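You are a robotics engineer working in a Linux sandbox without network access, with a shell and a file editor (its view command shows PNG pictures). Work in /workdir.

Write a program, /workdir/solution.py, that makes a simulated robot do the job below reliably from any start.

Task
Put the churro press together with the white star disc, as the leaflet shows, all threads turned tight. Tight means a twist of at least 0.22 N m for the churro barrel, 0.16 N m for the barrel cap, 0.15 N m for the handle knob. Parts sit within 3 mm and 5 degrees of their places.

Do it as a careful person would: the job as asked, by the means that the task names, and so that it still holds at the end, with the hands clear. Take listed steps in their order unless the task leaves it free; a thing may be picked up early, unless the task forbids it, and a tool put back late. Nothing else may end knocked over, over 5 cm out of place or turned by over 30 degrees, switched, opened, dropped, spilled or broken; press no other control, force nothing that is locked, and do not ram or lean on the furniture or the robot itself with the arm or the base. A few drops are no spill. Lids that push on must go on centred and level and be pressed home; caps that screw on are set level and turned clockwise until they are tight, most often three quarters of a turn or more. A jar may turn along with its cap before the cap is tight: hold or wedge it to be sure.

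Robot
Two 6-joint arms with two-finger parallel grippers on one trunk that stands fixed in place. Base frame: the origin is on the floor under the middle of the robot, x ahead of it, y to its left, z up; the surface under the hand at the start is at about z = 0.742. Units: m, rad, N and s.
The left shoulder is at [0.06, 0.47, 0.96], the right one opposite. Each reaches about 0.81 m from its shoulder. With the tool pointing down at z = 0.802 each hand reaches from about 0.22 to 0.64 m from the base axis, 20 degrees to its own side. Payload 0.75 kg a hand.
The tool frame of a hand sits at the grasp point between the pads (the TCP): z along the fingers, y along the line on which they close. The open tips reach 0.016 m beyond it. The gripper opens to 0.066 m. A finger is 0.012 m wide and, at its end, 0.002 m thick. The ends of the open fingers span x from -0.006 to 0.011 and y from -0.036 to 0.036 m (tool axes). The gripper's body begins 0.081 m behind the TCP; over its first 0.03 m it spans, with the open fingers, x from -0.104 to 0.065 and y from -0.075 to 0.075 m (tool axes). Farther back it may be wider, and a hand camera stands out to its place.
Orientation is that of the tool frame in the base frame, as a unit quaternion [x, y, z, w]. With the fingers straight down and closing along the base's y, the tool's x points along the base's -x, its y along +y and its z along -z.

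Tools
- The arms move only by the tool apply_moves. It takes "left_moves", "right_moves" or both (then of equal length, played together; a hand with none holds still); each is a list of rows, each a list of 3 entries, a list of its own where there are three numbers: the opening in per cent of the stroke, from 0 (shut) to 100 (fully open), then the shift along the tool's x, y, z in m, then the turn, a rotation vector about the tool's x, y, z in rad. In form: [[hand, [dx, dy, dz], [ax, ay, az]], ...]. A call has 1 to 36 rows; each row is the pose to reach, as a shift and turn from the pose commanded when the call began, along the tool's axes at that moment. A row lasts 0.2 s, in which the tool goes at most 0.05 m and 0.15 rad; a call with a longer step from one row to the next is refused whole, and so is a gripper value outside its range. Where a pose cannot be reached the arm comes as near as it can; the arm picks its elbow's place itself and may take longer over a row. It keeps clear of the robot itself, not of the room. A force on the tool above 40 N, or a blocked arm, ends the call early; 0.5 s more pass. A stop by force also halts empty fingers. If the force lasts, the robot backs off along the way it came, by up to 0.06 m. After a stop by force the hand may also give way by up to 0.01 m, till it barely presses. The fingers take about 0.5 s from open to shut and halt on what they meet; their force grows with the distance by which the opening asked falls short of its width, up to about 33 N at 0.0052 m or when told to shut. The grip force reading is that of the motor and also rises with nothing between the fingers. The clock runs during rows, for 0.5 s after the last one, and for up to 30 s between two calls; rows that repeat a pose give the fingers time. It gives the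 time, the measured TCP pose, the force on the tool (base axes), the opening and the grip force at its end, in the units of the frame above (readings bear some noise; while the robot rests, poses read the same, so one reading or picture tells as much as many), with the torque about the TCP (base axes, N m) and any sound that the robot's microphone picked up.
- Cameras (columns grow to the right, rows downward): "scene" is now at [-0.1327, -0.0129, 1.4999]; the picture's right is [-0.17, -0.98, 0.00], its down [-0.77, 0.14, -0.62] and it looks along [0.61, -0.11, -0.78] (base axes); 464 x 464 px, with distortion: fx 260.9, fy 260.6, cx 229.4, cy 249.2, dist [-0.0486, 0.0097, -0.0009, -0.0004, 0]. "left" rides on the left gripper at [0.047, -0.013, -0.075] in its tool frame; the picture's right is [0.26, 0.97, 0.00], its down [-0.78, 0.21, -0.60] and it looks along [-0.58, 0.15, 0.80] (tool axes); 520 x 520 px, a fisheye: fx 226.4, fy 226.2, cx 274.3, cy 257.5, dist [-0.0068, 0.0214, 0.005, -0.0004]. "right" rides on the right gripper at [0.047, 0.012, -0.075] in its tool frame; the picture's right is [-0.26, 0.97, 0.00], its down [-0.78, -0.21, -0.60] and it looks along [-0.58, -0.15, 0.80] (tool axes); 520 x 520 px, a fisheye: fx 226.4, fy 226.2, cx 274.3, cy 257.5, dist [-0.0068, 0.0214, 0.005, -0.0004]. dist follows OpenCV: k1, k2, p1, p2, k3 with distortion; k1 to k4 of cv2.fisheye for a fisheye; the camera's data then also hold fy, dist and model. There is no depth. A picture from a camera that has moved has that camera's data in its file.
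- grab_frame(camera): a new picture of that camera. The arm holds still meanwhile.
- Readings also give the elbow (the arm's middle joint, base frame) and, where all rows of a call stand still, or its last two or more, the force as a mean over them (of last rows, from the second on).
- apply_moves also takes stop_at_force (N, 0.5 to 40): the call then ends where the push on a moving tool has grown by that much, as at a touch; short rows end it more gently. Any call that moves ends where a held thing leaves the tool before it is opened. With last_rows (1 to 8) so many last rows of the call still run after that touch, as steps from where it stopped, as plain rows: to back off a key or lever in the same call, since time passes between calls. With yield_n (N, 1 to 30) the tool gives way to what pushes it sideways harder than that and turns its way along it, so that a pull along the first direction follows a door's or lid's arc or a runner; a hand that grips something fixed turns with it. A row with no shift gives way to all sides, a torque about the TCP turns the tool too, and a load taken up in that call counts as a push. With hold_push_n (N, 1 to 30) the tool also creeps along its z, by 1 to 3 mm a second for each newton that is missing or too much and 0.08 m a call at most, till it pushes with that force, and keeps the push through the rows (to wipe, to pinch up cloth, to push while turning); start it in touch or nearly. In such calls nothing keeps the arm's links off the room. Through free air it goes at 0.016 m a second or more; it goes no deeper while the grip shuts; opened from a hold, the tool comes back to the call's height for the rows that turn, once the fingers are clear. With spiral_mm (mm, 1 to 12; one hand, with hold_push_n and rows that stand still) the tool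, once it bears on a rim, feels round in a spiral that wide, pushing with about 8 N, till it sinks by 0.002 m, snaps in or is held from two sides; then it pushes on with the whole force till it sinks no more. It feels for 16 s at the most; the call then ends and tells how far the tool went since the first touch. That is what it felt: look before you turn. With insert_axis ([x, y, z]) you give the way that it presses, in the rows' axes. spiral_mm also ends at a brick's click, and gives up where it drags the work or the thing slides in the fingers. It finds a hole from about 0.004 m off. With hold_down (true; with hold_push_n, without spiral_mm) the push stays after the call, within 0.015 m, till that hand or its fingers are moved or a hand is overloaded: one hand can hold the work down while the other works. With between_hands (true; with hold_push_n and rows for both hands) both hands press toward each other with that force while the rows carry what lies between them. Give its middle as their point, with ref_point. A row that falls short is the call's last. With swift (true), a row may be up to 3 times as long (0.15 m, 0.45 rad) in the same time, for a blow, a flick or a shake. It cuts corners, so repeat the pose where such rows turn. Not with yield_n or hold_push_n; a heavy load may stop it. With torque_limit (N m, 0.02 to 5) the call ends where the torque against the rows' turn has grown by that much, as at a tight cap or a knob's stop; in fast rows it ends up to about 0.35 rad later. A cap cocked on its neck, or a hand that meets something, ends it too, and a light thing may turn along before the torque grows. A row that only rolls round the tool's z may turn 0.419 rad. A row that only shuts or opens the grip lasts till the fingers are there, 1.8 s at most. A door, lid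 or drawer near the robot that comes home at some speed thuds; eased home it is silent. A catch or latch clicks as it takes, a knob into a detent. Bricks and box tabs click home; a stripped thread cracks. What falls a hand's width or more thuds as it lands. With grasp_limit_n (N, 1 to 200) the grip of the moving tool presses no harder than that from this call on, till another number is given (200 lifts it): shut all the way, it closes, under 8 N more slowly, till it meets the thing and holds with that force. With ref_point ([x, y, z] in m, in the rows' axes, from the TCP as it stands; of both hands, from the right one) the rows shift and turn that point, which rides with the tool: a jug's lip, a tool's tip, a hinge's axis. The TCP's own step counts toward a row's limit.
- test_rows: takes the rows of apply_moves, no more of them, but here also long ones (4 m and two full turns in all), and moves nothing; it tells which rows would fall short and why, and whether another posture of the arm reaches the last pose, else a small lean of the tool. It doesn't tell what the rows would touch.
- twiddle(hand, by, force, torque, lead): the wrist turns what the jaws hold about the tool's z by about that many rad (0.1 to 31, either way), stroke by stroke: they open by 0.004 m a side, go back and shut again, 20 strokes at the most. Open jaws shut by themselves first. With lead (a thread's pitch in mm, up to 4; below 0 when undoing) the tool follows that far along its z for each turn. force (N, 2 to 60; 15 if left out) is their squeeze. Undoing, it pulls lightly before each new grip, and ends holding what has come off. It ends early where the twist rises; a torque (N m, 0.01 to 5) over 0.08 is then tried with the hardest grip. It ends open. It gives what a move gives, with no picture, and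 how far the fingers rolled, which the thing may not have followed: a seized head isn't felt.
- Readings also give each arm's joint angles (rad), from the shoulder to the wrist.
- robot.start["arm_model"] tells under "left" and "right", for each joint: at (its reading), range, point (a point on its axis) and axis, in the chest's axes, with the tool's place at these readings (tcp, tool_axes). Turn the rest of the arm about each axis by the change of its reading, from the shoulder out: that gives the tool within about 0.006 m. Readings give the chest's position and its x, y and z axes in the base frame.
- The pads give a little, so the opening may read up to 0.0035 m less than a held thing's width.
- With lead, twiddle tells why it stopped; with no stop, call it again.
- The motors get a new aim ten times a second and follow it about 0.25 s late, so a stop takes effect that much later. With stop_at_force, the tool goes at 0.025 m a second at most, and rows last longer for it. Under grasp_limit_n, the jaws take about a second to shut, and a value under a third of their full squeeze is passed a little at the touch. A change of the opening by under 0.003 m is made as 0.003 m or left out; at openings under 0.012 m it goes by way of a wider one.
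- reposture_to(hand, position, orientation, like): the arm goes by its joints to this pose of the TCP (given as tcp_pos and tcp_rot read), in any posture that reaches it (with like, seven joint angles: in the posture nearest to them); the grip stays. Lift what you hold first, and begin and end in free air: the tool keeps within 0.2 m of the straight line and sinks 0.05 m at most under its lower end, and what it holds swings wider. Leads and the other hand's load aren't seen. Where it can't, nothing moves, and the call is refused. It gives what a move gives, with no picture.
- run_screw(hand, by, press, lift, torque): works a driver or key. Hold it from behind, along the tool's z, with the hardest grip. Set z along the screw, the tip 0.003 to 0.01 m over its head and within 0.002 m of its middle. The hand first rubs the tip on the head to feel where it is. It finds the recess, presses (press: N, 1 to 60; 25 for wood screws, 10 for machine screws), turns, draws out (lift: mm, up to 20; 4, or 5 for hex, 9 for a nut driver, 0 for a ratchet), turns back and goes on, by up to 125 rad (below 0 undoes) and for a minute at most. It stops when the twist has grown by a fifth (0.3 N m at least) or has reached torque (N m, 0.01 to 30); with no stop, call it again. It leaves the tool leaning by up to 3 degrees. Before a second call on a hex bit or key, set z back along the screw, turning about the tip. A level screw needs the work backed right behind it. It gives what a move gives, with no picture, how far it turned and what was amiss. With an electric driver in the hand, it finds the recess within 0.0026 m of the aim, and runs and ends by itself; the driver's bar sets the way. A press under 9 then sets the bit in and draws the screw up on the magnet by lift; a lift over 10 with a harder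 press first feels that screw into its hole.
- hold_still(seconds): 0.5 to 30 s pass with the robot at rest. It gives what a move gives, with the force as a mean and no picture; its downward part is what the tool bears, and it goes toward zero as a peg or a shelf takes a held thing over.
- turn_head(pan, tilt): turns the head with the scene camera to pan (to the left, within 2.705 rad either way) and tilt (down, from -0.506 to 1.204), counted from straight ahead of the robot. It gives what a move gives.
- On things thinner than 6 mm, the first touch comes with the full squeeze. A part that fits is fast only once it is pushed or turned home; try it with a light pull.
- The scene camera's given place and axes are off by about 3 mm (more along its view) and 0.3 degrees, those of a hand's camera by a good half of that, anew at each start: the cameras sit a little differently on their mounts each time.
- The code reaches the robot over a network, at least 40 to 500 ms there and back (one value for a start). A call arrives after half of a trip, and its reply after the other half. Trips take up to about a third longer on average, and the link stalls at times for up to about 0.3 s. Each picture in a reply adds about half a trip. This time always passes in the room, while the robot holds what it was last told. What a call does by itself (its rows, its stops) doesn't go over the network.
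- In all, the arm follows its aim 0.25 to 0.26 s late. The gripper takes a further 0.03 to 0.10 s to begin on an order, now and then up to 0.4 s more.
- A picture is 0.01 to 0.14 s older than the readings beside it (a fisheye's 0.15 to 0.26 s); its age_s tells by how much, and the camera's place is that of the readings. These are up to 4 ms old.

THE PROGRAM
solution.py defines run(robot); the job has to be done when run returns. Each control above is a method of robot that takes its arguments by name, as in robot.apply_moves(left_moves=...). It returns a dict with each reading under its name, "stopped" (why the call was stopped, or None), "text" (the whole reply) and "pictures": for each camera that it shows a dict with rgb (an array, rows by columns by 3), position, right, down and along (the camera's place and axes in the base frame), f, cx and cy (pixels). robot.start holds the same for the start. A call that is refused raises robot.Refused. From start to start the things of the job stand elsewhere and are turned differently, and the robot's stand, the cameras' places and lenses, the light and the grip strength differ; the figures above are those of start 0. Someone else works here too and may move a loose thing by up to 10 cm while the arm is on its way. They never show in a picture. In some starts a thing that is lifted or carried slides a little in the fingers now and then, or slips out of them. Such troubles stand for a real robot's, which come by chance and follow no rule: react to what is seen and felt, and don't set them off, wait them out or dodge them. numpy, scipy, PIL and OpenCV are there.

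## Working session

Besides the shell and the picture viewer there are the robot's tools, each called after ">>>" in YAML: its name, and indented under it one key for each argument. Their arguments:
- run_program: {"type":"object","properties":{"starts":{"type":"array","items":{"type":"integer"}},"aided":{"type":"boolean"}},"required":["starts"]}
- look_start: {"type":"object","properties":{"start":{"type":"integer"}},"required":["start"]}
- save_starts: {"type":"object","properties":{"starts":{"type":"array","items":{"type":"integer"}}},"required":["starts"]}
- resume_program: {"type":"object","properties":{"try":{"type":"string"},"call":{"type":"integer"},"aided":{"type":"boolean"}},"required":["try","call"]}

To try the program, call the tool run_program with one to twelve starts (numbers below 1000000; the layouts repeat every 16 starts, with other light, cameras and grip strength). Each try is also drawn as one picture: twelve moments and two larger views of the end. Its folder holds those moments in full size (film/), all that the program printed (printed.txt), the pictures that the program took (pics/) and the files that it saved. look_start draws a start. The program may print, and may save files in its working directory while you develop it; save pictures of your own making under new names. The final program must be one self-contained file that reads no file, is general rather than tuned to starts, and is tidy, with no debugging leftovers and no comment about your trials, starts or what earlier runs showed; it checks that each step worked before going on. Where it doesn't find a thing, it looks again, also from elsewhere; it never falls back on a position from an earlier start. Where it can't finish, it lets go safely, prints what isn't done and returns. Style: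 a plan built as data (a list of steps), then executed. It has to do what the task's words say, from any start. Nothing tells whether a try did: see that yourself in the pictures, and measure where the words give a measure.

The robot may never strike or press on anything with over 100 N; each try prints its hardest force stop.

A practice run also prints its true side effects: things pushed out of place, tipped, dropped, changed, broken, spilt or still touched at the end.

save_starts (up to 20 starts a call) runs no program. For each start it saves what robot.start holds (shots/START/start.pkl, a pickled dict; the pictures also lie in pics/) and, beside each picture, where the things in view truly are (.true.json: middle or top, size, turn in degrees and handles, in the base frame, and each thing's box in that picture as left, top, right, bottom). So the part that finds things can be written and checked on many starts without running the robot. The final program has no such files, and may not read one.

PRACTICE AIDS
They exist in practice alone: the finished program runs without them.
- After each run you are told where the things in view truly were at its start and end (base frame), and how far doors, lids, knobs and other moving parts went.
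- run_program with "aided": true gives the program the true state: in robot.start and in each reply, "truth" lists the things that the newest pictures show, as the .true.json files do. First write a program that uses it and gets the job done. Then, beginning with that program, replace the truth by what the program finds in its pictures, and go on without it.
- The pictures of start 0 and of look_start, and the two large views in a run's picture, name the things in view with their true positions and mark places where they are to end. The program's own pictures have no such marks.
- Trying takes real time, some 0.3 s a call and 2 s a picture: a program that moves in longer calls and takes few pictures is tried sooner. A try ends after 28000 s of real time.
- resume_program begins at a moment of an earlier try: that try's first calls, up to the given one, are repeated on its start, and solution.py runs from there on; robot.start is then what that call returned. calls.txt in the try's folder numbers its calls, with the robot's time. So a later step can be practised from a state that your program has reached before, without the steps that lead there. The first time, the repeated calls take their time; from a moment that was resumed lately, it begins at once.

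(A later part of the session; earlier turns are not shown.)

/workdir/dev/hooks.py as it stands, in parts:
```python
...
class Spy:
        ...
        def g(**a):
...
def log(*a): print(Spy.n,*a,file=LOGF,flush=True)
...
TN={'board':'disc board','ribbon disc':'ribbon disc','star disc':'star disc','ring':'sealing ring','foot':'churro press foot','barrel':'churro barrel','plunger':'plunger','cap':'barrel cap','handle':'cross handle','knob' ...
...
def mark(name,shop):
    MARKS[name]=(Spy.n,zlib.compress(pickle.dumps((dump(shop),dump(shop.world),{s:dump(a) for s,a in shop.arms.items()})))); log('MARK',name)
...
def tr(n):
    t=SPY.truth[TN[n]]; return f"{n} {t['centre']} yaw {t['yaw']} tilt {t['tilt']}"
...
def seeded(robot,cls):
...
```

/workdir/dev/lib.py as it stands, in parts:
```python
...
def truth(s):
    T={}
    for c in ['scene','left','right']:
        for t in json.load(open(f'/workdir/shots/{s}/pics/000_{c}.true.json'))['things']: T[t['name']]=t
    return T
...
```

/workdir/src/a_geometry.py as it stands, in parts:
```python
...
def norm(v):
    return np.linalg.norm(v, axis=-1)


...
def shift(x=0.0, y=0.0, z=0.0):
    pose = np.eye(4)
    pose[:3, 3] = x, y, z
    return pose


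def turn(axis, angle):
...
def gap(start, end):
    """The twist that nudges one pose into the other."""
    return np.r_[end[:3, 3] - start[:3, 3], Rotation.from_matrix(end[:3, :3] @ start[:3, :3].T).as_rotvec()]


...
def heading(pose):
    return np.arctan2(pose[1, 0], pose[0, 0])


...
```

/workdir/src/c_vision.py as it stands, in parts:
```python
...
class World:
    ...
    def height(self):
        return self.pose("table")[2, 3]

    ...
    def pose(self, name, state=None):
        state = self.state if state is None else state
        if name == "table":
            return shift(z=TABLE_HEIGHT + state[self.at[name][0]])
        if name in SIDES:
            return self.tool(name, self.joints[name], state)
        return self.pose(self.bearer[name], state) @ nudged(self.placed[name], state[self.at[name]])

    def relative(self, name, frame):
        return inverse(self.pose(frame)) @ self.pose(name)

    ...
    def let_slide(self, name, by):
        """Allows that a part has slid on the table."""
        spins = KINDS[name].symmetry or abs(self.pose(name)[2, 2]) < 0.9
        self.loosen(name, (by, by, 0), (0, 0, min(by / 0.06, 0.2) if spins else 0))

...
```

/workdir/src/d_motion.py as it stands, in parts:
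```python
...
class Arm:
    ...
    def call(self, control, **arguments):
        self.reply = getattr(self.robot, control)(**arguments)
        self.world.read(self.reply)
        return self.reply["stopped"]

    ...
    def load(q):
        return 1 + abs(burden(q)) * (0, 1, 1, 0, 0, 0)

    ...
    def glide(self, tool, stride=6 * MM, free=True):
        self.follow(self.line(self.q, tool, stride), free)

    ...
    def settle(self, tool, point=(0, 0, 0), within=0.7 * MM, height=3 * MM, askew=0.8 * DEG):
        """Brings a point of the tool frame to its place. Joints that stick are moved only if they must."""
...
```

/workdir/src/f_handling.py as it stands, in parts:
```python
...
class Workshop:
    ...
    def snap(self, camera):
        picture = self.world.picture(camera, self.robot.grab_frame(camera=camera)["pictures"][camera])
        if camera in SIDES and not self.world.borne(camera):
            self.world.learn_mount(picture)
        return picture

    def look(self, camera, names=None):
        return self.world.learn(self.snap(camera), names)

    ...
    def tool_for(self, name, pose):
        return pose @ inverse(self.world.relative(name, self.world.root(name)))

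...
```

```bash
cd /workdir && cat src/d_motion.py
```

```text
# ---------------------------------------------------------------- moving

STRAIGHTEST = 0.42  # the elbow's reading at which the arm is taken to be stretched
LEAST_STEP = MM * np.array([2, 4, 4, 3, 3, 3])  # a joint that breaks loose jumps about this far
DECK_EDGE = np.array([0.15, 0.9])  # x and z of the front edge of the deck that bears the arms
OTHER = dict(zip(SIDES, SIDES[::-1]))


class Arm:
    """Moves one arm along joint paths, aiming beyond them by as much as its soft joints will lag."""

    def __init__(self, robot, world, side):
        self.robot, self.world, self.side = robot, world, side
        self.lags = MM * np.array([[3, 3.5, 3.6, 4, 4.5, 4], [-2, 0.8, 0, -4, -2, -4]])  # joints falling, rising
        self.gape = STROKE
        self.reply = robot.start
        self.aim_at(self.q)

    @property
    def q(self):
        return self.world.joints[self.side]

    @property
    def tool(self):
        return self.world.pose(self.side)

    @property
    def opening(self):
        return self.world.opening[self.side]

    def call(self, control, **arguments):
        self.reply = getattr(self.robot, control)(**arguments)
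        self.world.read(self.reply)
        return self.reply["stopped"]

    @staticmethod
    def load(q):
        return 1 + abs(burden(q)) * (0, 1, 1, 0, 0, 0)

    def lag(self, q, rising):
        return np.where(rising, self.lags[1], self.lags[0]) * self.load(q)

    def rest_lag(self, q):
        """The lag at which friction bears nothing, so that the arm does not creep."""
        return self.lags.mean(0) * self.load(q)

    def aim_at(self, aim):
        """Sets the commanded posture outright."""
        pose = links(self.side, aim)[2]
        self.aim = aim.copy()
        self.call("reposture_to", hand=self.side, position=pose[:3, 3].tolist(), like=np.insert(aim, 2, 0).tolist(),
                  orientation=Rotation.from_matrix(pose[:3, :3]).as_quat().tolist())

    def ease(self):
        """Commands the posture that the arm is in, so that it presses on nothing."""
        self.aim_at(self.q - self.rest_lag(self.q))

    def rows(self, aims):
        back = inverse(links(self.side, self.aim)[2])
        steps = [gap(np.eye(4), back @ links(self.side, aim)[2]) for aim in aims]
        return [[100 * self.gape / STROKE, step[:3].tolist(), step[3:].tolist()] for step in steps]

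    def between(self, start, end, stride, swing):
        """Postures from one to another, so close that the tool goes and turns no more than that in each."""
        for count in itertools.count(1):
            path = np.linspace(start, end, count + 1)
            poses = [links(self.side, q)[2] for q in path]
            steps = map(gap, poses, poses[1:])
            if all(norm(step[:3]) < stride and norm(step[3:]) < swing for step in steps):
                return list(path[1:])

    def play(self, aims, **options):
        """Commands these postures in turn."""
        aims = [np.clip(aim, JOINT_LOW + 0.005, JOINT_HIGH - 0.005) for aim in aims]
        aims = [q for start, end in zip([self.aim] + aims, aims) for q in self.between(start, end, 48 * MM, 0.145)]
        for first in range(0, len(aims), 36):
            batch = aims[first:first + 36]
            stopped = self.call("apply_moves", **{self.side + "_moves": self.rows(batch)}, **options)
            self.aim = batch[-1]
            if stopped:
                self.ease()
                raise Setback(f"the {self.side} arm was stopped: {stopped}")

    def follow(self, path, free=True):
        """Moves through these joint readings. In free air, it learns from how far it falls short."""
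        aims, last, lag, run = [], self.q, self.q - self.aim, np.zeros(6)
        for q in path:
            step = q - last
            run = np.where(step * run < 0, step, run + step)
            lag = np.where(abs(run) > 1e-3, self.lag(q, run > 0), lag)
            aims.append(q - lag)
            last = q
        self.play(aims + aims[-1:] * 2 + [last - self.rest_lag(last)] * free)
        seen = (self.q - aims[-1]) / self.load(self.q)
        for j in np.flatnonzero(free & (abs(run) > 0.006)):
            self.lags[int(run[j] > 0), j] += 0.4 * (seen[j] - self.lags[int(run[j] > 0), j])

    def grip(self, gape, force=200):
        self.gape = float(np.clip(gape, 0, STROKE))
        self.play([self.aim] * 4, grasp_limit_n=force)

    def nearest(self, tool, like):
        """The posture for a tool pose, drawn in towards the shoulder if it is out of reach."""
        for _ in range(150):
            found = self.world.postures(self.side, tool)
            if found and found[0][2] > STRAIGHTEST:
                q = min(found, key=lambda q: norm(wrap(q - like)))
                return np.clip(like + wrap(q - like), JOINT_LOW, JOINT_HIGH)
            tool = shift(*2 * MM * unit((sided(self.side, SHOULDER) - tool)[:2, 3] + HAND * tool[:2, 2])) @ tool
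        return like

    def line(self, q, tool, stride):
        """The postures on the straight way from one posture to a tool pose."""
        start = self.world.tool(self.side, q)
        twist, path = gap(start, tool), [q]
        count = int(max(norm(twist[:3]), 0.1 * norm(twist[3:])) / stride) + 1
        for k in range(count):
            path.append(self.nearest(nudged(start, twist * (k + 1) / count), path[-1]))
        return path[1:]

    def glide(self, tool, stride=6 * MM, free=True):
        self.follow(self.line(self.q, tool, stride), free)

    def travel(self, goal):
        """Goes to a posture by the shortest of some detours that keeps clear of everything."""
        clearance, start = Clearance(self.world, self.side), self.q
        ends = [(self.world.tool(self.side, q), clearance.room(q, self.opening)) for q in (start, goal)]

        def detours(q):
            tool = self.world.tool(self.side, q)
            inward = unit((sided(self.side, SHOULDER) - tool)[:2, 3])
            return [[]] + [[self.nearest(shift(z=up) @ tool, q), self.nearest(shift(*back * inward, up) @ tool, q)]
                           for back, up in ((0, 0.04), (0, 0.1), (0, 0.17), (0, 0.24), (0.1, 0.03), (0.1, 0.3))]

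        def length(way):
            return norm(np.diff(way, axis=0) * (3, 3, 2, 1, 1, 0.3)).sum()

        best = (-np.inf, None)
        for way in sorted(([start, *out, *back[::-1], goal] for out in detours(start) for back in detours(goal)),
                          key=length):
            path = [q for a, b in zip(way, way[1:]) if norm(a - b) for q in self.between(a, b, 25 * MM, 0.12)]
            spare = 0.0
            for q in path:
                tool = self.world.tool(self.side, q)
                wanted = min([25 * MM] + [room - MM + 0.25 * norm((tool - end)[:3, 3]) for end, room in ends])
                spare = min(spare, clearance.room(q, self.opening) - wanted)
                if spare <= best[0]:
                    break
            else:
                best = (spare, path)
            if spare >= 0:
                break
        if best[0] < -15 * MM:
            raise Setback(f"the {self.side} arm finds no clear way")
        self.follow(best[1] or [goal])

    def settle(self, tool, point=(0, 0, 0), within=0.7 * MM, height=3 * MM, askew=0.8 * DEG):
        """Brings a point of the tool frame to its place. Joints that stick are moved only if they must."""
        scale = np.array([within, within, height, askew, askew, askew])

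        def place(q):
            return self.world.tool(self.side, q) @ shift(*point)

        for _ in range(8):
            error = gap(place(self.q), tool @ shift(*point)) / scale
            if max(norm(error[:2]), abs(error[2]), norm(error[3:])) < 1:
                return True
            effect = slope(place, self.q, range(6)) / scale[:, None]
            choices = []
            for used in itertools.product((0, 1), repeat=6):
                step = np.linalg.lstsq(effect * used, error, rcond=1e-3)[0] * used
                scatter = np.where(abs(step) < LEAST_STEP, 1, 0.35) * LEAST_STEP * used
                choices.append((norm(effect @ step - error) ** 2 + ((effect * scatter) ** 2).sum() * 0.15, step))
            step = min(choices[1:], key=lambda choice: choice[0])[1]
            self.follow(self.between(self.q, self.q + step, 3 * MM, 0.03))
        return False


class Clearance:
    """Tells how much room an arm has among the things on the table."""

    def __init__(self, world, side, without=(), alone=False):
        self.world, self.side = world, side
        held = world.borne(side)
        standing = [name for name in world.present() if name not in (*held, *without, "board")]
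        self.things = cKDTree(np.vstack([world.clutter, (9, 9, 9)]
                                        + [carry(world.pose(name), KINDS[name].shape.skin) for name in standing]))
        self.load = np.vstack([np.zeros((0, 3))]
                              + [carry(world.relative(name, side), KINDS[name].shape.hull) for name in held])
        self.other = None if alone else world.balls(OTHER[side], world.joints[OTHER[side]], world.opening[OTHER[side]])

    def rooms(self, centres, radii):
        """For each ball, its distance from the things and the robot, and its height above the ground."""
        rooms = np.minimum(self.things.query(centres, distance_upper_bound=0.1)[0],
                           norm(np.maximum(centres[:, ::2] - DECK_EDGE, 0)))
        if self.other:
            rooms = np.minimum(rooms, (cdist(centres, self.other[0]) - self.other[1]).min(1))
        return rooms - radii, centres[:, 2] - radii - self.world.ground(centres, radii)

    def room(self, q, opening):
        centres, radii = self.world.balls(self.side, q, opening)
        centres = np.vstack([centres, carry(self.world.tool(self.side, q), self.load)])
        return np.min(self.rooms(centres, np.r_[radii, np.full(len(self.load), 2 * MM)]))
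```

```bash
cd /workdir && cat src/e_grasps.py src/f_handling.py; cat dev/hooks.py exp/a.py build.py lg
```

```text
# ---------------------------------------------------------------- choosing grasps

FINGERTIP = MM * np.array([(-2, 0, 16), (8.3, 0, 17.2)])
FINGERS = 2 * len(FINGER_BALLS)
REGRASP_COST = 6.0


@dataclass(frozen=True)
class Hold:
    """A way to hold a part: the jaws close across its axis, against which the tool is tilted."""
    side: str
    tilt: float
    height: float
    aside: float = 0.0

    def pad(self, kind):
        """The point of the tool frame that takes the part. A shallow grip uses the fingertip's lower corner."""
        corner = max(5.5 * MM - kind.bite, 0) * np.clip(self.tilt / (30 * DEG), -1, 1)
        return np.array([3 * MM - corner if self.tilt else MM, 0, FINGERTIP[0, 2] - kind.bite])

    def grasp(self, kind):
        """The tool's pose in the part's frame, but for the turn about the part's axis."""
        return shift(0, self.aside, self.height) @ DOWN @ turn("y", self.tilt) @ shift(*-self.pad(kind))


@dataclass
class Stance:
    """How an arm stands to a part."""
    cost: float
    tool: np.ndarray
    q: np.ndarray


def holds(name):
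    kind = KINDS[name]
    return [Hold(side, tilt * DEG, height, aside) for side in SIDES for tilt in range(-165, 181, 15)
            for height in kind.grips for aside in {kind.wall, -kind.wall}]


def strain(q):
    """How awkward a posture is."""
    spare = np.minimum(q - JOINT_LOW, (JOINT_HIGH - q) * (1, 4, 1, 1, 1, 1)).min()
    if spare < 0.1 or q[2] < STRAIGHTEST + 0.03 or abs(q[3]) > 1.75 or abs(q[4]) < 0.2:
        return np.inf
    return (ramp(spare, 0.4, 0.1) + ramp(q[2], 0.8, STRAIGHTEST) + ramp(abs(q[4]), 0.5, 0.2) + 0.5 * (q[4] < 0)
            + 0.5 * q[3] ** 2 + 0.03 * q[5] ** 2)


def easiest(world, side, tool):
    """The strain and the posture in which a tool pose is best reached."""
    return min([(strain(q), q) for q in world.postures(side, tool)], key=lambda each: each[0], default=(np.inf, None))


def stances(clearance, name, pose, grasp, lift=0.0):
    """The ways in which an arm can have that grasp on a part at that pose and as much higher, the best first."""
    world, side, kind = clearance.world, clearance.side, KINDS[name]
    opening, ground, found = min(kind.width + 16 * MM, STROKE), world.ground(pose[:3, 3]), []
    tips = np.vstack([FINGERTIP + (0, way * opening / 2, 0) for way in (1, -1)])
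    for spin in np.arange(0, 6.28, np.pi if name == "handle" else 15 * DEG):
        tool = pose @ turn("z", spin) @ grasp
        too_low = ground - carry(tool, tips)[:, 2].min()
        if tool[2, 2] > 0.05 or too_low > 7 * MM:
            continue
        tool = tool @ shift(z=max(too_low, 0) / tool[2, 2]) if abs(tool[2, 1]) > 0.1 else shift(z=max(too_low, 0)) @ tool
        cost, q = easiest(world, side, tool)
        if lift and cost < np.inf:
            cost = max(cost, easiest(world, side, shift(z=lift) @ tool)[0])
        if cost == np.inf:
            continue
        centres, radii = world.balls(side, q, opening)
        rooms, heights = clearance.rooms(centres, radii)
        own = cdist(centres[FINGERS:], carry(pose, kind.shape.hull)).min(1) - radii[FINGERS:]
        room = min(rooms[:FINGERS].min() + 4 * MM, rooms[FINGERS:].min(), heights[FINGERS:].min(), own.min() + 8 * MM,
                   clearance.rooms(centres + standoff(tool), radii)[0].min())
        if room > 7 * MM and heights.min() > -5 * MM:
            cost += 3 * ramp(room, 25 * MM, 7 * MM) ** 2 + 1.5 * (1 + tool[2, 2]) + 10 * tool[2, 1] ** 2
            found.append(Stance(cost, tool, q))
    return sorted(found, key=lambda stance: stance.cost)


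def standoff(tool):
    """From where the tool comes to a grasp."""
    return 45 * MM * unit(0.5 * UP - tool[:3, 2])


def options(world, name, pose, among=None, lift=0.0, without=()):
    """The best stance for each hold that is possible on a part at that pose."""
    clearances = {side: Clearance(world, side, (name, *without), alone=True) for side in SIDES}
    found = {hold: stances(clearances[hold.side], name, pose, hold.grasp(KINDS[name]), lift)
             for hold in among or holds(name)}
    return {hold: ways[0] for hold, ways in found.items() if ways}


def free_spots(world, name, radius, allowed, ideal):
    """Bare spots of the table with that much room around them: the best first, and well apart."""
    bare = np.zeros(GRID.shape[:2], bool)
    bare[tuple(np.round((world.bare - GRID[0, 0]) / CELL).astype(int).T)] = True
    things = [carry(world.pose(other), KINDS[other].shape.skin) for other in world.present() if other != name]
    things = np.vstack(things + [world.clutter, (9, 9, 9)])
    spots, rooms = GRID[bare], CELL * ndimage.distance_transform_edt(np.pad(bare, 1))[1:-1, 1:-1][bare] + 5 * MM
    rooms = np.minimum(rooms, cKDTree(things[:, :2]).query(spots)[0]) - radius
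    from_tall = cKDTree(things[things[:, 2] > world.height() + 0.065, :2]).query(spots)[0]
    costs = norm(spots - ideal) + 0.15 * ramp(rooms, 0.04, 0) + 0.1 * ramp(from_tall, 0.15, 0.05)
    costs[(rooms < 8 * MM) | ~allowed(spots) | (world.ground(spots) > world.height())] = np.inf
    while costs.min() < np.inf:
        spot = spots[costs.argmin()]
        costs[norm(spots - spot) < 0.05] = np.inf
        yield spot


def route(world, name, wanted, ideal):
    """How to take a part so as to get one of the wanted holds on it in the end.

    Gives the hold, its stance, and the pose in which to set the part down for a new hold (None if none is needed)."""
    kind = KINDS[name]
    here = options(world, name, world.pose(name))
    onward = {hold: (stance.cost, None) for hold, stance in wanted.items()}

    def best(choices):
        costs = {hold: choices[hold].cost + onward[hold][0] for hold in choices if hold in onward}
        return min(costs.items(), key=lambda each: each[1], default=(None, np.inf))

    stations = []
    for tilt in dict.fromkeys((0, *kind.rests[:2])):
        rest = kind.resting(tilt)
        radius = norm(carry(rest, kind.shape.hull)[:, :2]).max()
        period = 2 * np.pi if abs(np.cos(tilt)) < 0.9 else np.pi * (name == "handle")
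        for spot in itertools.islice(free_spots(world, name, radius, lambda spots: spots[:, 0] > 0.27, ideal), 7):
            if best(here)[1] < (REGRASP_COST + 3 if tilt == 0 else 4 * REGRASP_COST):
                break
            for angle in np.arange(0, period or 0.1, 45 * DEG):
                pose = shift(*spot, world.height()) @ turn("z", angle) @ rest
                stations.append((pose, options(world, name, pose)))
            for pose, choices in stations * 2:
                further = REGRASP_COST + best(choices)[1]
                for hold, stance in choices.items():
                    if stance.cost + further < onward.get(hold, (np.inf,))[0]:
                        onward[hold] = (stance.cost + further, pose)
    hold = best(here)[0]
    if hold is None:
        raise Setback(f"no hand can take the {name} as it lies")
    return hold, here[hold], onward[hold][1]
# ---------------------------------------------------------------- handling

PARKED = shift(0.25, -0.52, 1.08) @ DOWN


class Workshop:
    """The robot at its table: looks, takes parts and sets them down."""

    def __init__(self, robot):
        self.robot, self.world = robot, World()
        self.world.read(robot.start)
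        self.arms = {side: Arm(robot, self.world, side) for side in SIDES}

    def snap(self, camera):
        picture = self.world.picture(camera, self.robot.grab_frame(camera=camera)["pictures"][camera])
        if camera in SIDES and not self.world.borne(camera):
            self.world.learn_mount(picture)
        return picture

    def look(self, camera, names=None):
        return self.world.learn(self.snap(camera), names)

    def park(self, side):
        q = postures("right", PARKED)[0]
        if abs(self.arms[side].q - q)[:3].max() > 0.1:
            self.arms[side].travel(q)

    def pick(self, name, hold):
        world, arm, kind = self.world, self.arms[hold.side], KINDS[name]
        self.park(OTHER[hold.side])
        ways = stances(Clearance(world, hold.side, (name,)), name, world.pose(name), hold.grasp(kind))
        if not ways:
            raise Setback(f"there is no room to take the {name}")
        arm.gape = min(kind.width + (12 if kind.wall else 22) * MM, STROKE)
        middle = (0, 0, hold.height)
        aim = shift(*-carry(world.pose(name), middle)) @ ways[0].tool
        arm.travel(arm.nearest(shift(*standoff(aim)) @ ways[0].tool, ways[0].q))
        grasp = inverse(world.pose(name)) @ ways[0].tool
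        for share in (0.45, 0):
            if self.look(hold.side).get(name, 0) < 0.45:
                raise Setback(f"the {name} is not where it was")
            tool = shift(*share * standoff(aim)) @ world.pose(name) @ grasp
            arm.glide(tool)
        arm.settle(tool, within=MM, height=MM)
        arm.grip(0, 10 if kind.wall else 200)
        log(name, "opening", arm.opening, arm.reply[arm.side + "_grip_force"])
        pose = world.relative(name, hold.side)
        world.put(name, hold.side, arm.tool @ shift(y=-carry(pose, middle)[1] - hold.aside) @ pose)
        world.loosen(name, (MM, 0.4 * MM, MM), np.array([1.5, 3, 1.5]) * (3 if kind.wall else 1) * DEG, hold.pad(kind))
        arm.glide(shift(z=35 * MM) @ arm.tool)
        self.look(hold.side)

    def let_go(self, name, by=8 * MM):
        arm = self.arms[self.world.root(name)]
        arm.grip(KINDS[name].width + 2 * by)

    def hover(self, name, pose, lift, without=()):
        """Brings a held part to that height above a pose. Gives the pose, turned about its axis as suits the arm."""
        world = self.world
        arm = self.arms[world.root(name)]
        grasp = inverse(world.relative(name, arm.side))
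        ways = stances(Clearance(world, arm.side, without), name, pose, grasp, lift)
        if not ways:
            raise Setback(f"the {name} cannot be brought to its place as it is held")
        arm.travel(arm.nearest(shift(z=lift) @ ways[0].tool, ways[0].q))
        return ways[0].tool @ inverse(grasp)

    def tool_for(self, name, pose):
        return pose @ inverse(self.world.relative(name, self.world.root(name)))

    def set_down(self, name, pose):
        world = self.world
        arm = self.arms[world.root(name)]
        pose = inverse(world.pose("table")) @ self.hover(name, pose, 25 * MM)
        world.loosen(name, (0.5 * MM, 0.1 * MM, 0.5 * MM), (0.3 * DEG, 2 * DEG, 0.3 * DEG), (0, 0, 10 * MM))
        self.look(arm.side)
        pose = world.pose("table") @ pose
        arm.glide(shift(z=-2.5 * MM) @ self.tool_for(name, pose), 3 * MM, free=False)
        pose[:2, 3] = world.pose(name)[:2, 3]
        arm.ease()
        self.let_go(name)
        world.lay(name, pose, 2 * MM)
        arm.glide(shift(*standoff(arm.tool)) @ arm.tool)
        self.look(arm.side)

    def fetch(self, name, wanted):
        for _ in range(5):
            hold, _, station = route(self.world, name, wanted, np.array([0.36, -0.05]))
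            log("fetch", name, hold, None if station is None else station[:3, 3])
            self.pick(name, hold)
            if station is None:
                return self.arms[hold.side]
            self.set_down(name, station)
# ---- dev hooks
import pickle,zlib,base64,traceback,copy,time
np.set_printoptions(suppress=True,linewidth=220,precision=2)
LOGF=open('log.txt','w'); MARKS={}; SHOTS=[]; CALLS=[]
class Spy:
    n=0
    def __init__(s,r): s.r=r; s.start=r.start; s.Refused=r.Refused; s.truth={}; s.note(r.start)
    def note(s,rep):
        for t in rep.get('truth') or []:
            if 'size' in t: s.truth[t['name']]=t
    def __getattr__(s,k):
        f=getattr(s.r,k)
        def g(**a):
            try: rep=f(**a)
            except s.Refused as e:
                Spy.n+=1; log('REFUSED',k,e); raise
            Spy.n+=1; s.note(rep)
            CALLS.append((Spy.n,k,a,{x:y for x,y in rep.items() if x not in('pictures',)}))
            extra=[l for l in rep.get('text','').split('\n') if not l.startswith(('t:','left_','right_','chest','head','left joints','right joints','truth'))]
            if extra and k!='grab_frame': log('  >',k,' | '.join(extra)[:400])
            return rep
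        return g
def log(*a): print(Spy.n,*a,file=LOGF,flush=True)
def dump(w): return {k:copy.deepcopy(v) for k,v in w.__dict__.items() if k not in('robot','world','arms')}
TN={'board':'disc board','ribbon disc':'ribbon disc','star disc':'star disc','ring':'sealing ring','foot':'churro press foot','barrel':'churro barrel','plunger':'plunger','cap':'barrel cap','handle':'cross handle','knob':'handle knob'}
_pic=World.picture
def _picture(w,camera,shot):
    SHOTS.append(dict(n=Spy.n,png=cv2.imencode('.png',shot['rgb'])[1],camera=camera,shot={k:v for k,v in shot.items() if k!='rgb'},world=zlib.compress(pickle.dumps(dump(w)),1),truth=copy.deepcopy(SPY.truth)))
    return _pic(w,camera,shot)
World.picture=_picture
def mark(name,shop):
    MARKS[name]=(Spy.n,zlib.compress(pickle.dumps((dump(shop),dump(shop.world),{s:dump(a) for s,a in shop.arms.items()})))); log('MARK',name)
def restore(robot,cls):
    a,b,c=pickle.loads(zlib.decompress(base64.b64decode(SAVED[1]))); Spy.n=SAVED[0]
    shop=cls.__new__(cls); shop.__dict__.update(a); shop.robot=robot; shop.world=World(); shop.world.__dict__.update(b); shop.arms={}
    for s in SIDES:
        x=shop.arms[s]=Arm.__new__(Arm); x.__dict__.update(c[s]); x.robot=robot; x.world=shop.world
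    log('restored',abs(shop.world.joints['right']-np.delete(robot.start['right_joint angles'],2)).max() if 'right_joint angles' in robot.start else '')
    return shop
_run=globals().get('run')
def run(robot):
    global SPY
    SPY=Spy(robot); t0=time.process_time()
    try: main(SPY)
    except Exception: e=traceback.format_exc(); log(e); print(e[-150:])
    finally:
        log('cpu',time.process_time()-t0)
        pickle.dump(MARKS,open('marks.pkl','wb')); pickle.dump(SHOTS,open('shots.pkl','wb')); pickle.dump(CALLS,open('calls.pkl','wb'))
U=np.array([1e3]*3+[1/DEG]*3)
def tpose(n,t):
    return shift(*t['centre'])@turn('z',t['yaw']*DEG+(n=='board')*np.pi/2)@turn('y',t['tilt']*DEG)@shift(*-KINDS[n].shape.middle)
def terr(w,n):
    t=SPY.truth.get(TN[n])
    return '' if t is None else '[%.0f %.0f %.0f]'%tuple((carry(w.pose(n),KINDS[n].shape.middle)-t['centre'])*1e3)
def tr(n):
    t=SPY.truth[TN[n]]; return f"{n} {t['centre']} yaw {t['yaw']} tilt {t['tilt']}"
_learn=World.learn
def learn(w,p,names=None):
    r=_learn(w,p,names); log('  see',p.camera[0],'h%.1f'%(w.height()*1e3),' '.join(f'{n[:4]}:{v:.2f}{terr(w,n)}' for n,v in r.items())); return r
World.learn=learn
def seeded(robot,cls):
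    if SAVED: return restore(robot,cls)
    s=cls(robot); w=s.world
    for side in SIDES: s.park(side)
    robot.turn_head(pan=0,tilt=.9); robot.grab_frame(camera='scene')
    h=robot.truth['disc board']['foot_top_z'][0]; w.state[0]=h-TABLE_HEIGHT; w.doubt[0,0]=.002**2
    for n in KINDS: w.lay(n,tpose(n,robot.truth[TN[n]]),.002); w.placed[n][2,3]=KINDS[n].resting(KINDS[n].rests[0])[2,3]+.018*(n in('ring','star disc','ribbon disc'))
    w.bare=GRID[(GRID[...,0]>.24)&(GRID[...,0]<.6)&(GRID[...,1]>-.25)&(GRID[...,1]<.3)]
    s.look('scene')
    for side in SIDES:
        for x,y,z,roll,pitch in ((.33,-.16,1.02,0,.2),(.42,-.12,1.0,1.5,0),(.46,-.16,1.0,-1.5,.1),(.38,-.05,1.0,2.9,.3)):
            s.arms[side].travel(postures('right',shift(x,y,z)@turn('z',.9)@turn('y',-pitch)@DOWN@turn('z',roll))[0]); s.look(side)
        s.park(side)
        log(side,w.state[w.at[side,'offset']]/DEG,w.state[w.at[side,'mount']]*U)
    mark('seen',s); return s
def main(robot):
    s=seeded(robot,Workshop); w=s.world
    ok=lambda p:(norm(p-(.06,-.47))<.54)&(norm(p-(.06,.47))<.72)&(p[...,0]>.3)
    if not ok(w.pose('foot')[:2,3]):
        A=shift(*next(free_spots(w,'foot',.036,ok,np.array([.36,-.08]))),w.height())
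        s.fetch('foot',options(w,'foot',A)); s.set_down('foot',A); mark('foot',s)
    for n in ('star disc','ring'):
        top=lambda: shift(*w.pose('foot')[:2,3],w.height()+.0357)
        a=s.fetch(n,options(w,n,top(),lift=.02,without=('foot',))); log(tr(n))
        p=s.hover(n,top(),.02,('foot',)); R=turn('z',heading(p)); w.let_slide('foot',.002); s.look(a.side,[n,'foot'])
        for z in(.008,.0035,.0035,.0035):
            t=s.tool_for(n,shift(z=z)@top()@R); n0=Spy.n; log('settle',a.settle(t,height=.0012),Spy.n-n0); w.let_slide('foot',.001); s.look(a.side,[n,'foot']); g=gap(top()@R,w.pose(n))*U; log('off',g,tr(n),tr('foot'))
            if z<.005 and norm(g[:2])<.8: break
        mark('over '+n,s)
        s.let_go(n,.003); w.put(n,'foot',shift(z=-.018 if n!='ring' else -.0125)@top()); w.loosen(n,[.001]*3,[.02]*3)
        a.glide(shift(z=.03)@a.tool); s.look(a.side); log(tr(n),tr('foot')); mark('done '+n,s)
    n='barrel'
    a=s.fetch(n,options(w,n,shift(z=-.015)@top(),[Hold('right',0,.1)],.03,('foot',)))
    p=s.hover(n,top(),.02,('foot',)); s.look(a.side); mark('over barrel',s)
"""usage: build.py [experiment file] [run folder, checkpoint]   (no arguments: the final program)"""
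import glob,sys,pickle,base64,zlib
s='\n\n'.join(open(f).read() for f in sorted(glob.glob('/workdir/src/*.py')))
if len(sys.argv)>1:
    s+='\n\nSAVED=None\n'
    if len(sys.argv)>2:
        d=glob.glob(f'/workdir/runs/{sys.argv[2]}*')[0]; C=pickle.load(open(d+'/marks.pkl','rb'))
        if len(sys.argv)<4: print([(k,v[0]) for k,v in C.items()]); sys.exit()
        n,b=C[sys.argv[3]]; print('resume',d.split('/')[-1],'call',n); s+=f'SAVED=({n},{base64.b64encode(b)!r})\n'
    s+=open('/workdir/dev/hooks.py').read()+'\n'+open('/workdir/exp/'+sys.argv[1]+'.py').read()
open('/workdir/solution.py','w').write(s); compile(s,'solution.py','exec')
#!/bin/bash
d=$(ls -d /workdir/runs/${1}* | tail -1); tr -s ' ' < $d/log.txt | cut -c1-${W:-220}
```

```bash
cd /workdir; cat dev/lib.py dev/see.py; ls runs; ls runs/012_start8
```

```text
import glob,pickle,json,sys,os,time
os.environ['OMP_NUM_THREADS']='1'; os.environ['OPENBLAS_NUM_THREADS']='1'
for f in sorted(glob.glob('/workdir/src/*.py')): exec(compile(open(f).read(),f,'exec'))
np.set_printoptions(suppress=True,linewidth=200,precision=3)
from cam import sheet
TN={'board':'disc board','ribbon disc':'ribbon disc','star disc':'star disc','ring':'sealing ring','foot':'churro press foot','barrel':'churro barrel','plunger':'plunger','cap':'barrel cap','handle':'cross handle','knob':'handle knob'}
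def overlay(w,pic,S=2):
    im=cv2.resize(pic.shot['rgb'],None,fx=S,fy=S,interpolation=cv2.INTER_CUBIC); im[cv2.resize(pic.clear,None,fx=S,fy=S)<.5]//=2
    poses={n:w.pose(n) for n in w.bearer if n not in w.missing}
    for n in poses:
        o=w.outline(pic,n,poses)
        for u,p in zip(o.pixels,o.plain): cv2.circle(im,tuple(((u+.5)*S-.5).round().astype(int)),0 if S<3 else 1,(255,0,255) if p else (0,255,255),-1)
    return im
def truth(s):
    T={}
    for c in ['scene','left','right']:
        for t in json.load(open(f'/workdir/shots/{s}/pics/000_{c}.true.json'))['things']: T[t['name']]=t
    return T
def errs(w,T): return {n:((carry(w.pose(n),KINDS[n].shape.middle)-T[TN[n]]['centre'])*1e3).round(1).tolist() for n in w.bearer if TN[n] in T}
def setstate(w,st):
    for s in SIDES: w.joints[s]=np.delete(st[s+'_joint angles'],2); w.opening[s]=st[s+'_opening']
def tpose(n,t,floor):
    k=KINDS[n]; yaw=t['yaw']*DEG
    if n=='board': yaw+=np.pi/2
    R=turn('z',yaw)@turn('y',t['tilt']*DEG); return shift(*t['centre'])@R@shift(*-k.shape.middle)
def tworld(s):
    w=World(); w.read(pickle.load(open(f'/workdir/shots/{s}/start.pkl','rb'))); T=truth(s); h=T['disc board']['foot_top_z'][0]; w.state[0]=h-TABLE_HEIGHT
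    for n in KINDS:
        if TN[n] in T: w.lay(n,tpose(n,T[TN[n]],h),.001)
    w.bare=GRID[(GRID[...,0]>.22)&(GRID[...,0]<.62)&(GRID[...,1]>-.3)&(GRID[...,1]<.3)]
    return w
import zlib
def rundir(r): return sorted(glob.glob(f'/workdir/runs/{r}*'))[0]
def shots(r): return {s['n']:s for s in pickle.load(open(rundir(r)+'/shots.pkl','rb'))}
def load(r,s):
    w=World(); w.__dict__.update(pickle.loads(zlib.decompress(s['world'])))
    return w,w.picture(s['camera'],dict(s['shot'],rgb=cv2.imdecode(s['png'],1)))
def log(*a): print(*a)
U=np.array([1e3]*3+[1/DEG]*3)
"""see.py run n[:part] ... : overlay after learning (part: zoom on it, raw beside it)"""
from lib import *
r=sys.argv[1]; S=shots(r); ims=[]
for a in sys.argv[2:]:
    n,_,part=a.partition(':'); w,p=load(r,S[int(n)]); res=w.learn(p); print(n,p.camera,{k:round(v,2) for k,v in res.items()})
    if part:
        part=[k for k in KINDS if k.startswith(part)][0]; u=p.project(carry(w.pose(part),KINDS[part].shape.hull)); c=(u.min(0)+u.max(0))/2; h=np.clip((u.max(0)-u.min(0)).max()*.7,35,250); Z=int(np.clip(round(260/h),1,7)); k=260
        c=np.clip((c*Z).astype(int),k,p.clear.shape[0]*Z-k)
        for im in (cv2.resize(p.shot['rgb'],None,fx=Z,fy=Z,interpolation=cv2.INTER_CUBIC),overlay(w,p,Z)): ims.append(im[c[1]-k:c[1]+k,c[0]-k:c[0]+k])
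    else: ims.append(overlay(w,p,2)[:800,60:1040])
sheet(ims,min(len(ims),4 if part else 2))
002_start1
003_start4
004_start11
005_start0
006_start13
006_start14
006_start4
007_start14
008_start13
009_start8
010_start8
011_start8
012_start14
012_start8
calls.pkl
calls.txt
film
film.png
log.txt
marks.pkl
pics
printed.txt
shots.pkl
solution.py
```

View /workdir/start0/pics/000_scene.png

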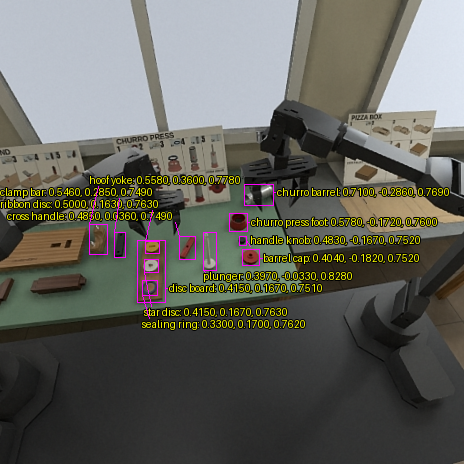

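```bash
cd /workdir && cat > exp/b.py <<'E'
def F(a): return np.array(a.reply[a.side+'_wrist_force']),np.array(a.reply[a.side+'_torque'])
def main(robot):
    s=seeded(robot,Workshop); w=s.world; a=s.arms['right']; n='barrel'
    top=lambda: shift(*w.pose('foot')[:2,3],w.height()+.0357)
    R=turn('z',heading(w.pose(n)))
    for z in(.01,.004,.004,.004):
        t=s.tool_for(n,shift(z=z)@top()@R); n0=Spy.n; log('settle',a.settle(t,w.relative(n,'right')[:3,3],height=.002),Spy.n-n0); w.let_slide('foot',.001); s.look(a.side,[n,'foot']); g=gap(top()@R,w.pose(n))*U; log('off',g,tr(n),tr('foot'))
        if z<.005 and norm(g[:2])<.8: break
    mark('aligned',s)
    for z in (-.002,-.006,-.012,-.02):
        a.glide(s.tool_for(n,shift(z=z)@top()@R),.002,free=False); log('z',z,gap(top()@R,w.pose(n))*U,*F(a),tr(n),tr('foot'),tr('ring'))
    s.look('right',[n,'foot']); log(tr(n))
    mark('down',s)
    a.call('twiddle',hand='right',by=6.3,force=20,torque=.3,lead=3); log(a.q,*F(a)); s.snap('right'); log(tr(n),tr('foot')); log(robot.truth[TN[n]])
    a.call('twiddle',hand='right',by=6.3,force=20,torque=.3,lead=3); log(a.q,*F(a)); s.snap('right'); log(tr(n),tr('foot'))
E
python build.py b 012_start8 "over barrel"
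```

```text
resume 012_start8 call 137
```

>>> resume_program:
  try: "012_start8"
  call: 137
  aided: true

```text
start 8: the program ran to its end; ended at 397 s after 15 calls; force stops 0; side effects: none; picture: runs/013_start8/film.png
truly, at the start (base frame, m): churro press foot middle [0.35, -0.151, 0.751], turned 35.0 degrees; star disc middle [0.409, 0.214, 0.754], turned 100.0 degrees; sealing ring middle [0.325, 0.199, 0.753], turned 100.0 degrees; plunger middle [0.412, 0.092, 0.82], turned 81.0 degrees; cross handle middle [0.517, -0.086, 0.741], turned 161.0 degrees; churro barrel middle [0.504, 0.07, 0.76], turned -19.0 degrees; barrel cap middle [0.299, 0.08, 0.743], turned 175.0 degrees; handle knob middle [0.245, -0.155, 0.743], turned 70.0 degrees; disc board middle [0.409, 0.214, 0.742], turned -80.0 degrees; ribbon disc middle [0.492, 0.23, 0.754], turned 100.0 degrees; clamp bar middle [0.483, 0.329, 0.74], turned -90.0 degrees; leaflet middle [0.731, 0.068, 0.866], turned -75.0 degrees; hoof yoke middle [0.493, 0.404, 0.769], turned -90.0 degrees
truly, at the end (base frame, m): churro press foot middle [0.357, -0.142, 0.751], turned -61.0 degrees; star disc middle [0.357, -0.142, 0.754], turned 105.0 degrees; sealing ring middle [0.357, -0.142, 0.759], turned 105.0 degrees; plunger middle [0.412, 0.092, 0.82], turned 81.0 degrees; cross handle middle [0.517, -0.086, 0.741], turned 161.0 degrees; churro barrel middle [0.357, -0.142, 0.822], turned 148.0 degrees; barrel cap middle [0.299, 0.08, 0.743], turned 175.0 degrees; handle knob middle [0.245, -0.155, 0.743], turned 70.0 degrees; wooden post middle [0.328, 0.511, 0.747], turned -90.0 degrees; disc board middle [0.409, 0.215, 0.742], turned -80.0 degrees; wooden brace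 middle [0.323, 0.711, 0.742], turned -90.0 degrees; ribbon disc middle [0.492, 0.23, 0.754], turned 100.0 degrees; hoof yoke middle [0.493, 0.404, 0.769], turned -90.0 degrees; leaflet middle [0.731, 0.068, 0.866], turned -75.0 degrees; ham stand board middle [0.493, 0.654, 0.758], turned -90.0 degrees
truly, parts that move: brown pizza box right front ear turns from 90 (shut) to 0 (open) degrees: -0 at the start, -0 to -0 on the way, -0 at the end
```

```bash
cd /workdir && W=420 ./lg
```

```text
137 restored 0.0019498554504371324
138 settle True 1
139 see r h735.8 barr:0.90[1 -4 2] foot:0.90[1 -4 3]
139 off [-0.17 0.26 10.42 -0.09 -0.03 0.05] barrel [0.344, -0.15, 0.84] yaw 138.0 tilt 1 foot [0.344, -0.15, 0.751] yaw 35.0 tilt 0
142 settle True 3
143 see r h735.8 barr:0.93[1 -3 2] foot:0.84[1 -4 3]
143 off [-0.29 -0.04 2.68 0.16 -0.1 0.11] barrel [0.344, -0.151, 0.832] yaw 138.0 tilt 1 foot [0.344, -0.15, 0.751] yaw 35.0 tilt 0
143 MARK aligned
144 z -0.002 [-0.91 -0.96 -1.96 -0.15 0.17 -0.32] [-0.9 -1.8 1. ] [-0.21 0.16 0.02] barrel [0.344, -0.151, 0.828] yaw 138.0 tilt 1 foot [0.344, -0.15, 0.752] yaw 34.0 tilt 1 ring [0.344, -0.15, 0.76] yaw -160.0 tilt 1
145 z -0.006 [ 0.48 1.32 -2.24 0.23 -0.14 -0.28] [-0.9 -1.7 11.8] [-0.36 0.07 -0.06] barrel [0.345, -0.15, 0.828] yaw 138.0 tilt 1 foot [0.344, -0.15, 0.752] yaw 34.0 tilt 1 ring [0.344, -0.149, 0.76] yaw -160.0 tilt 1
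146 z -0.012 [ 2.79 3.8 -2.34 0.76 -0.64 -0.18] [-0.7 -0.6 18.9] [-0.31 0.13 -0.09] barrel [0.346, -0.149, 0.828] yaw 138.0 tilt 1 foot [0.345, -0.149, 0.752] yaw 35.0 tilt 1 ring [0.345, -0.149, 0.76] yaw -160.0 tilt 1
147 z -0.02 [ 5.58 5.41 -7.15 1.04 -1.21 0.14] [-2.5 -3.1 20.6] [-0.28 0.07 -0.03] barrel [0.347, -0.148, 0.828] yaw 140.0 tilt 1 foot [0.347, -0.149, 0.752] yaw 36.0 tilt 1 ring [0.346, -0.148, 0.76] yaw -158.0 tilt 1
148 see r h735.6 barr:0.38[2 -2 -4] foot:0.76[-1 -5 1]
148 barrel [0.347, -0.148, 0.828] yaw 140.0 tilt 1
148 MARK down
149 > twiddle fingers rolled: 6.301 | strokes: 4
149 [0.84 0.43 1.66 0.02 1.02 0.06] [0.2 1.6 0.2] [ 0.11 -0.17 -0.01]
150 barrel [0.351, -0.148, 0.825] yaw 147.0 tilt 0 foot [0.351, -0.148, 0.751] yaw 23.0 tilt 0
150 {'name': 'churro barrel', 'centre': [0.351, -0.148, 0.825], 'size': [0.056, 0.056, 0.12], 'yaw': 147.0, 'tilt': 0, 'foot_top_z': [0.765, 0.885]}
151 > twiddle fingers rolled: 6.301 | strokes: 4
151 [0.85 0.43 1.63 0.02 1.06 0.05] [1.8 1.7 0.4] [ 0.01 -0.03 -0.03]
152 barrel [0.357, -0.142, 0.822] yaw 148.0 tilt 0 foot [0.357, -0.142, 0.751] yaw -61.0 tilt 0
152 cpu 0.6509107399999999
```

View /workdir/runs/013_start8/film.png

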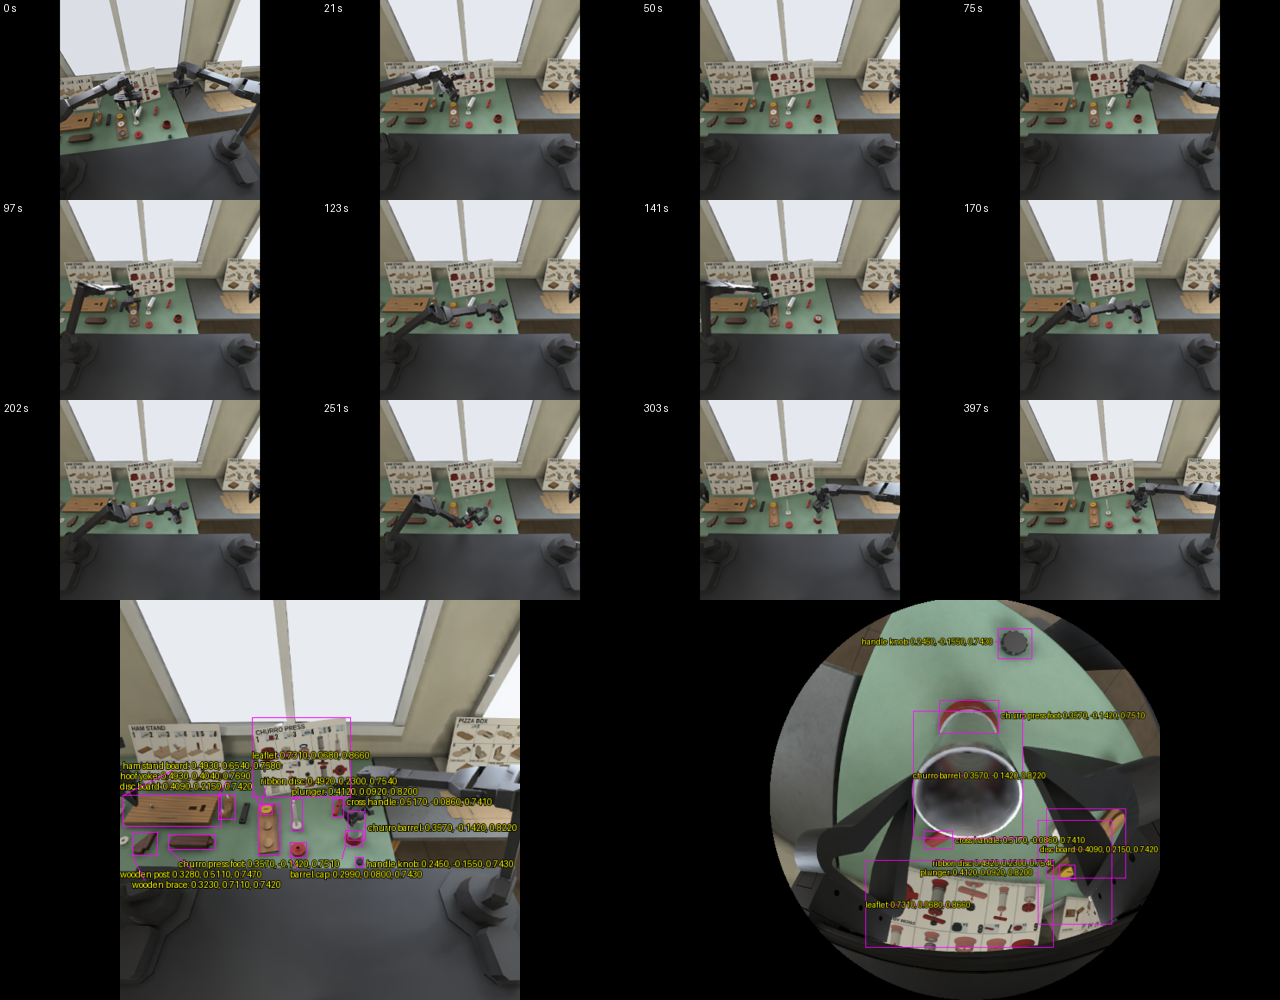

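```bash
cd /workdir && python -c "
import pickle
C=pickle.load(open('runs/013_start8/calls.pkl','rb'))
for c in C[-4:-1:2]: print(c[0],c[1],c[3].keys()); print(c[3]['text'][:1500])
"; tail -5 runs/013_start8/calls.txt | cut -c1-200
```

```text
149 twiddle dict_keys(['stopped', 'text', 't', 'left_tcp_pos', 'left_tcp_rot', 'left_wrist_force', 'left_mean force', 'left_torque', 'left_opening', 'left_grip_force', 'left_joint angles', 'left_elbow', 'right_tcp_pos', 'right_tcp_rot', 'right_wrist_force', 'right_mean force', 'right_torque', 'right_opening', 'right_grip_force', 'right_joint angles', 'right_elbow', 'chest position', 'chest axes', 'head pan, tilt', 'fingers rolled', 'strokes', 'truth'])
t: 359.1
left_tcp_pos: [0.2488, 0.5191, 1.079]
left_tcp_rot: [0.003, 1.0, -0.003, -0.002]
left_wrist_force: [1.2, -0.1, 1.1]
left_mean force: [0.8, -0.13, 1.22]
left_torque: [-0.07, 0.15, 0.01]
left_opening: 0.0655
left_grip_force: 0.0
left_joint angles: [-0.26, -0.538, 0.0, 2.007, 0.003, 1.677, -0.267]
left_elbow: [-0.039, 0.4439, 1.2478]
right_tcp_pos: [0.3521, -0.1349, 0.859]
right_tcp_rot: [-0.376, 0.926, 0.015, 0.007]
right_wrist_force: [0.2, 1.6, 0.2]
right_mean force: [0.63, 0.85, 0.93]
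right_torque: [0.11, -0.17, -0.01]
right_opening: 0.0659
right_grip_force: 0.1
right_joint angles: [0.845, 0.431, 0.0, 1.662, 0.024, 1.025, 0.059]
right_elbow: [0.1789, -0.3361, 1.208]
chest position: [-0.0, 0.0001, 0.9599]
chest axes: [[1.0, 0.0, 0.0], [0.0, 1.0, 0.0], [0.0, 0.0, 1.0]]
head pan, tilt: [0.0, 0.899]
fingers rolled: 6.301
strokes: 4
151 twiddle dict_keys(['stopped', 'text', 't', 'left_tcp_pos', 'left_tcp_rot', 'left_wrist_force', 'left_mean force', 'left_torque', 'left_opening', 'left_grip_force', 'left_joint angles', 'left_elbow', 'right_tcp_pos', 'right_tcp_rot', 'right_wrist_force', 'right_mean force', 'right_torque', 'right_opening', 'right_grip_force', 'right_joint angles', 'right_elbow', 'chest position', 'chest axes', 'head pan, tilt', 'fingers rolled', 'strokes', 'truth'])
t: 396.9
left_tcp_pos: [0.2488, 0.5191, 1.079]
left_tcp_rot: [0.003, 1.0, -0.003, -0.002]
left_wrist_force: [2.1, 0.5, 0.9]
left_mean force: [1.16, 0.17, 0.84]
left_torque: [-0.06, 0.16, -0.01]
left_opening: 0.0655
left_grip_force: 0.0
left_joint angles: [-0.26, -0.538, 0.0, 2.007, 0.003, 1.677, -0.267]
left_elbow: [-0.039, 0.4439, 1.2478]
right_tcp_pos: [0.3545, -0.1321, 0.8666]
right_tcp_rot: [-0.382, 0.924, 0.013, 0.007]
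right_wrist_force: [1.8, 1.7, 0.4]
right_mean force: [1.27, 1.88, 1.24]
right_torque: [0.01, -0.03, -0.03]
right_opening: 0.0659
right_grip_force: 0.0
right_joint angles: [0.846, 0.429, 0.0, 1.632, 0.021, 1.056, 0.052]
right_elbow: [0.1789, -0.3361, 1.208]
chest position: [-0.0, 0.0001, 0.9599]
chest axes: [[1.0, 0.0, 0.0], [0.0, 1.0, 0.0], [0.0, 0.0, 1.0]]
head pan, tilt: [0.0, 0.899]
fingers rolled: 6.301
strokes: 4
148 309.1 s grab_frame
149 359.1 s twiddle
150 359.1 s grab_frame
151 396.9 s twiddle
152 397.0 s grab_frame
```

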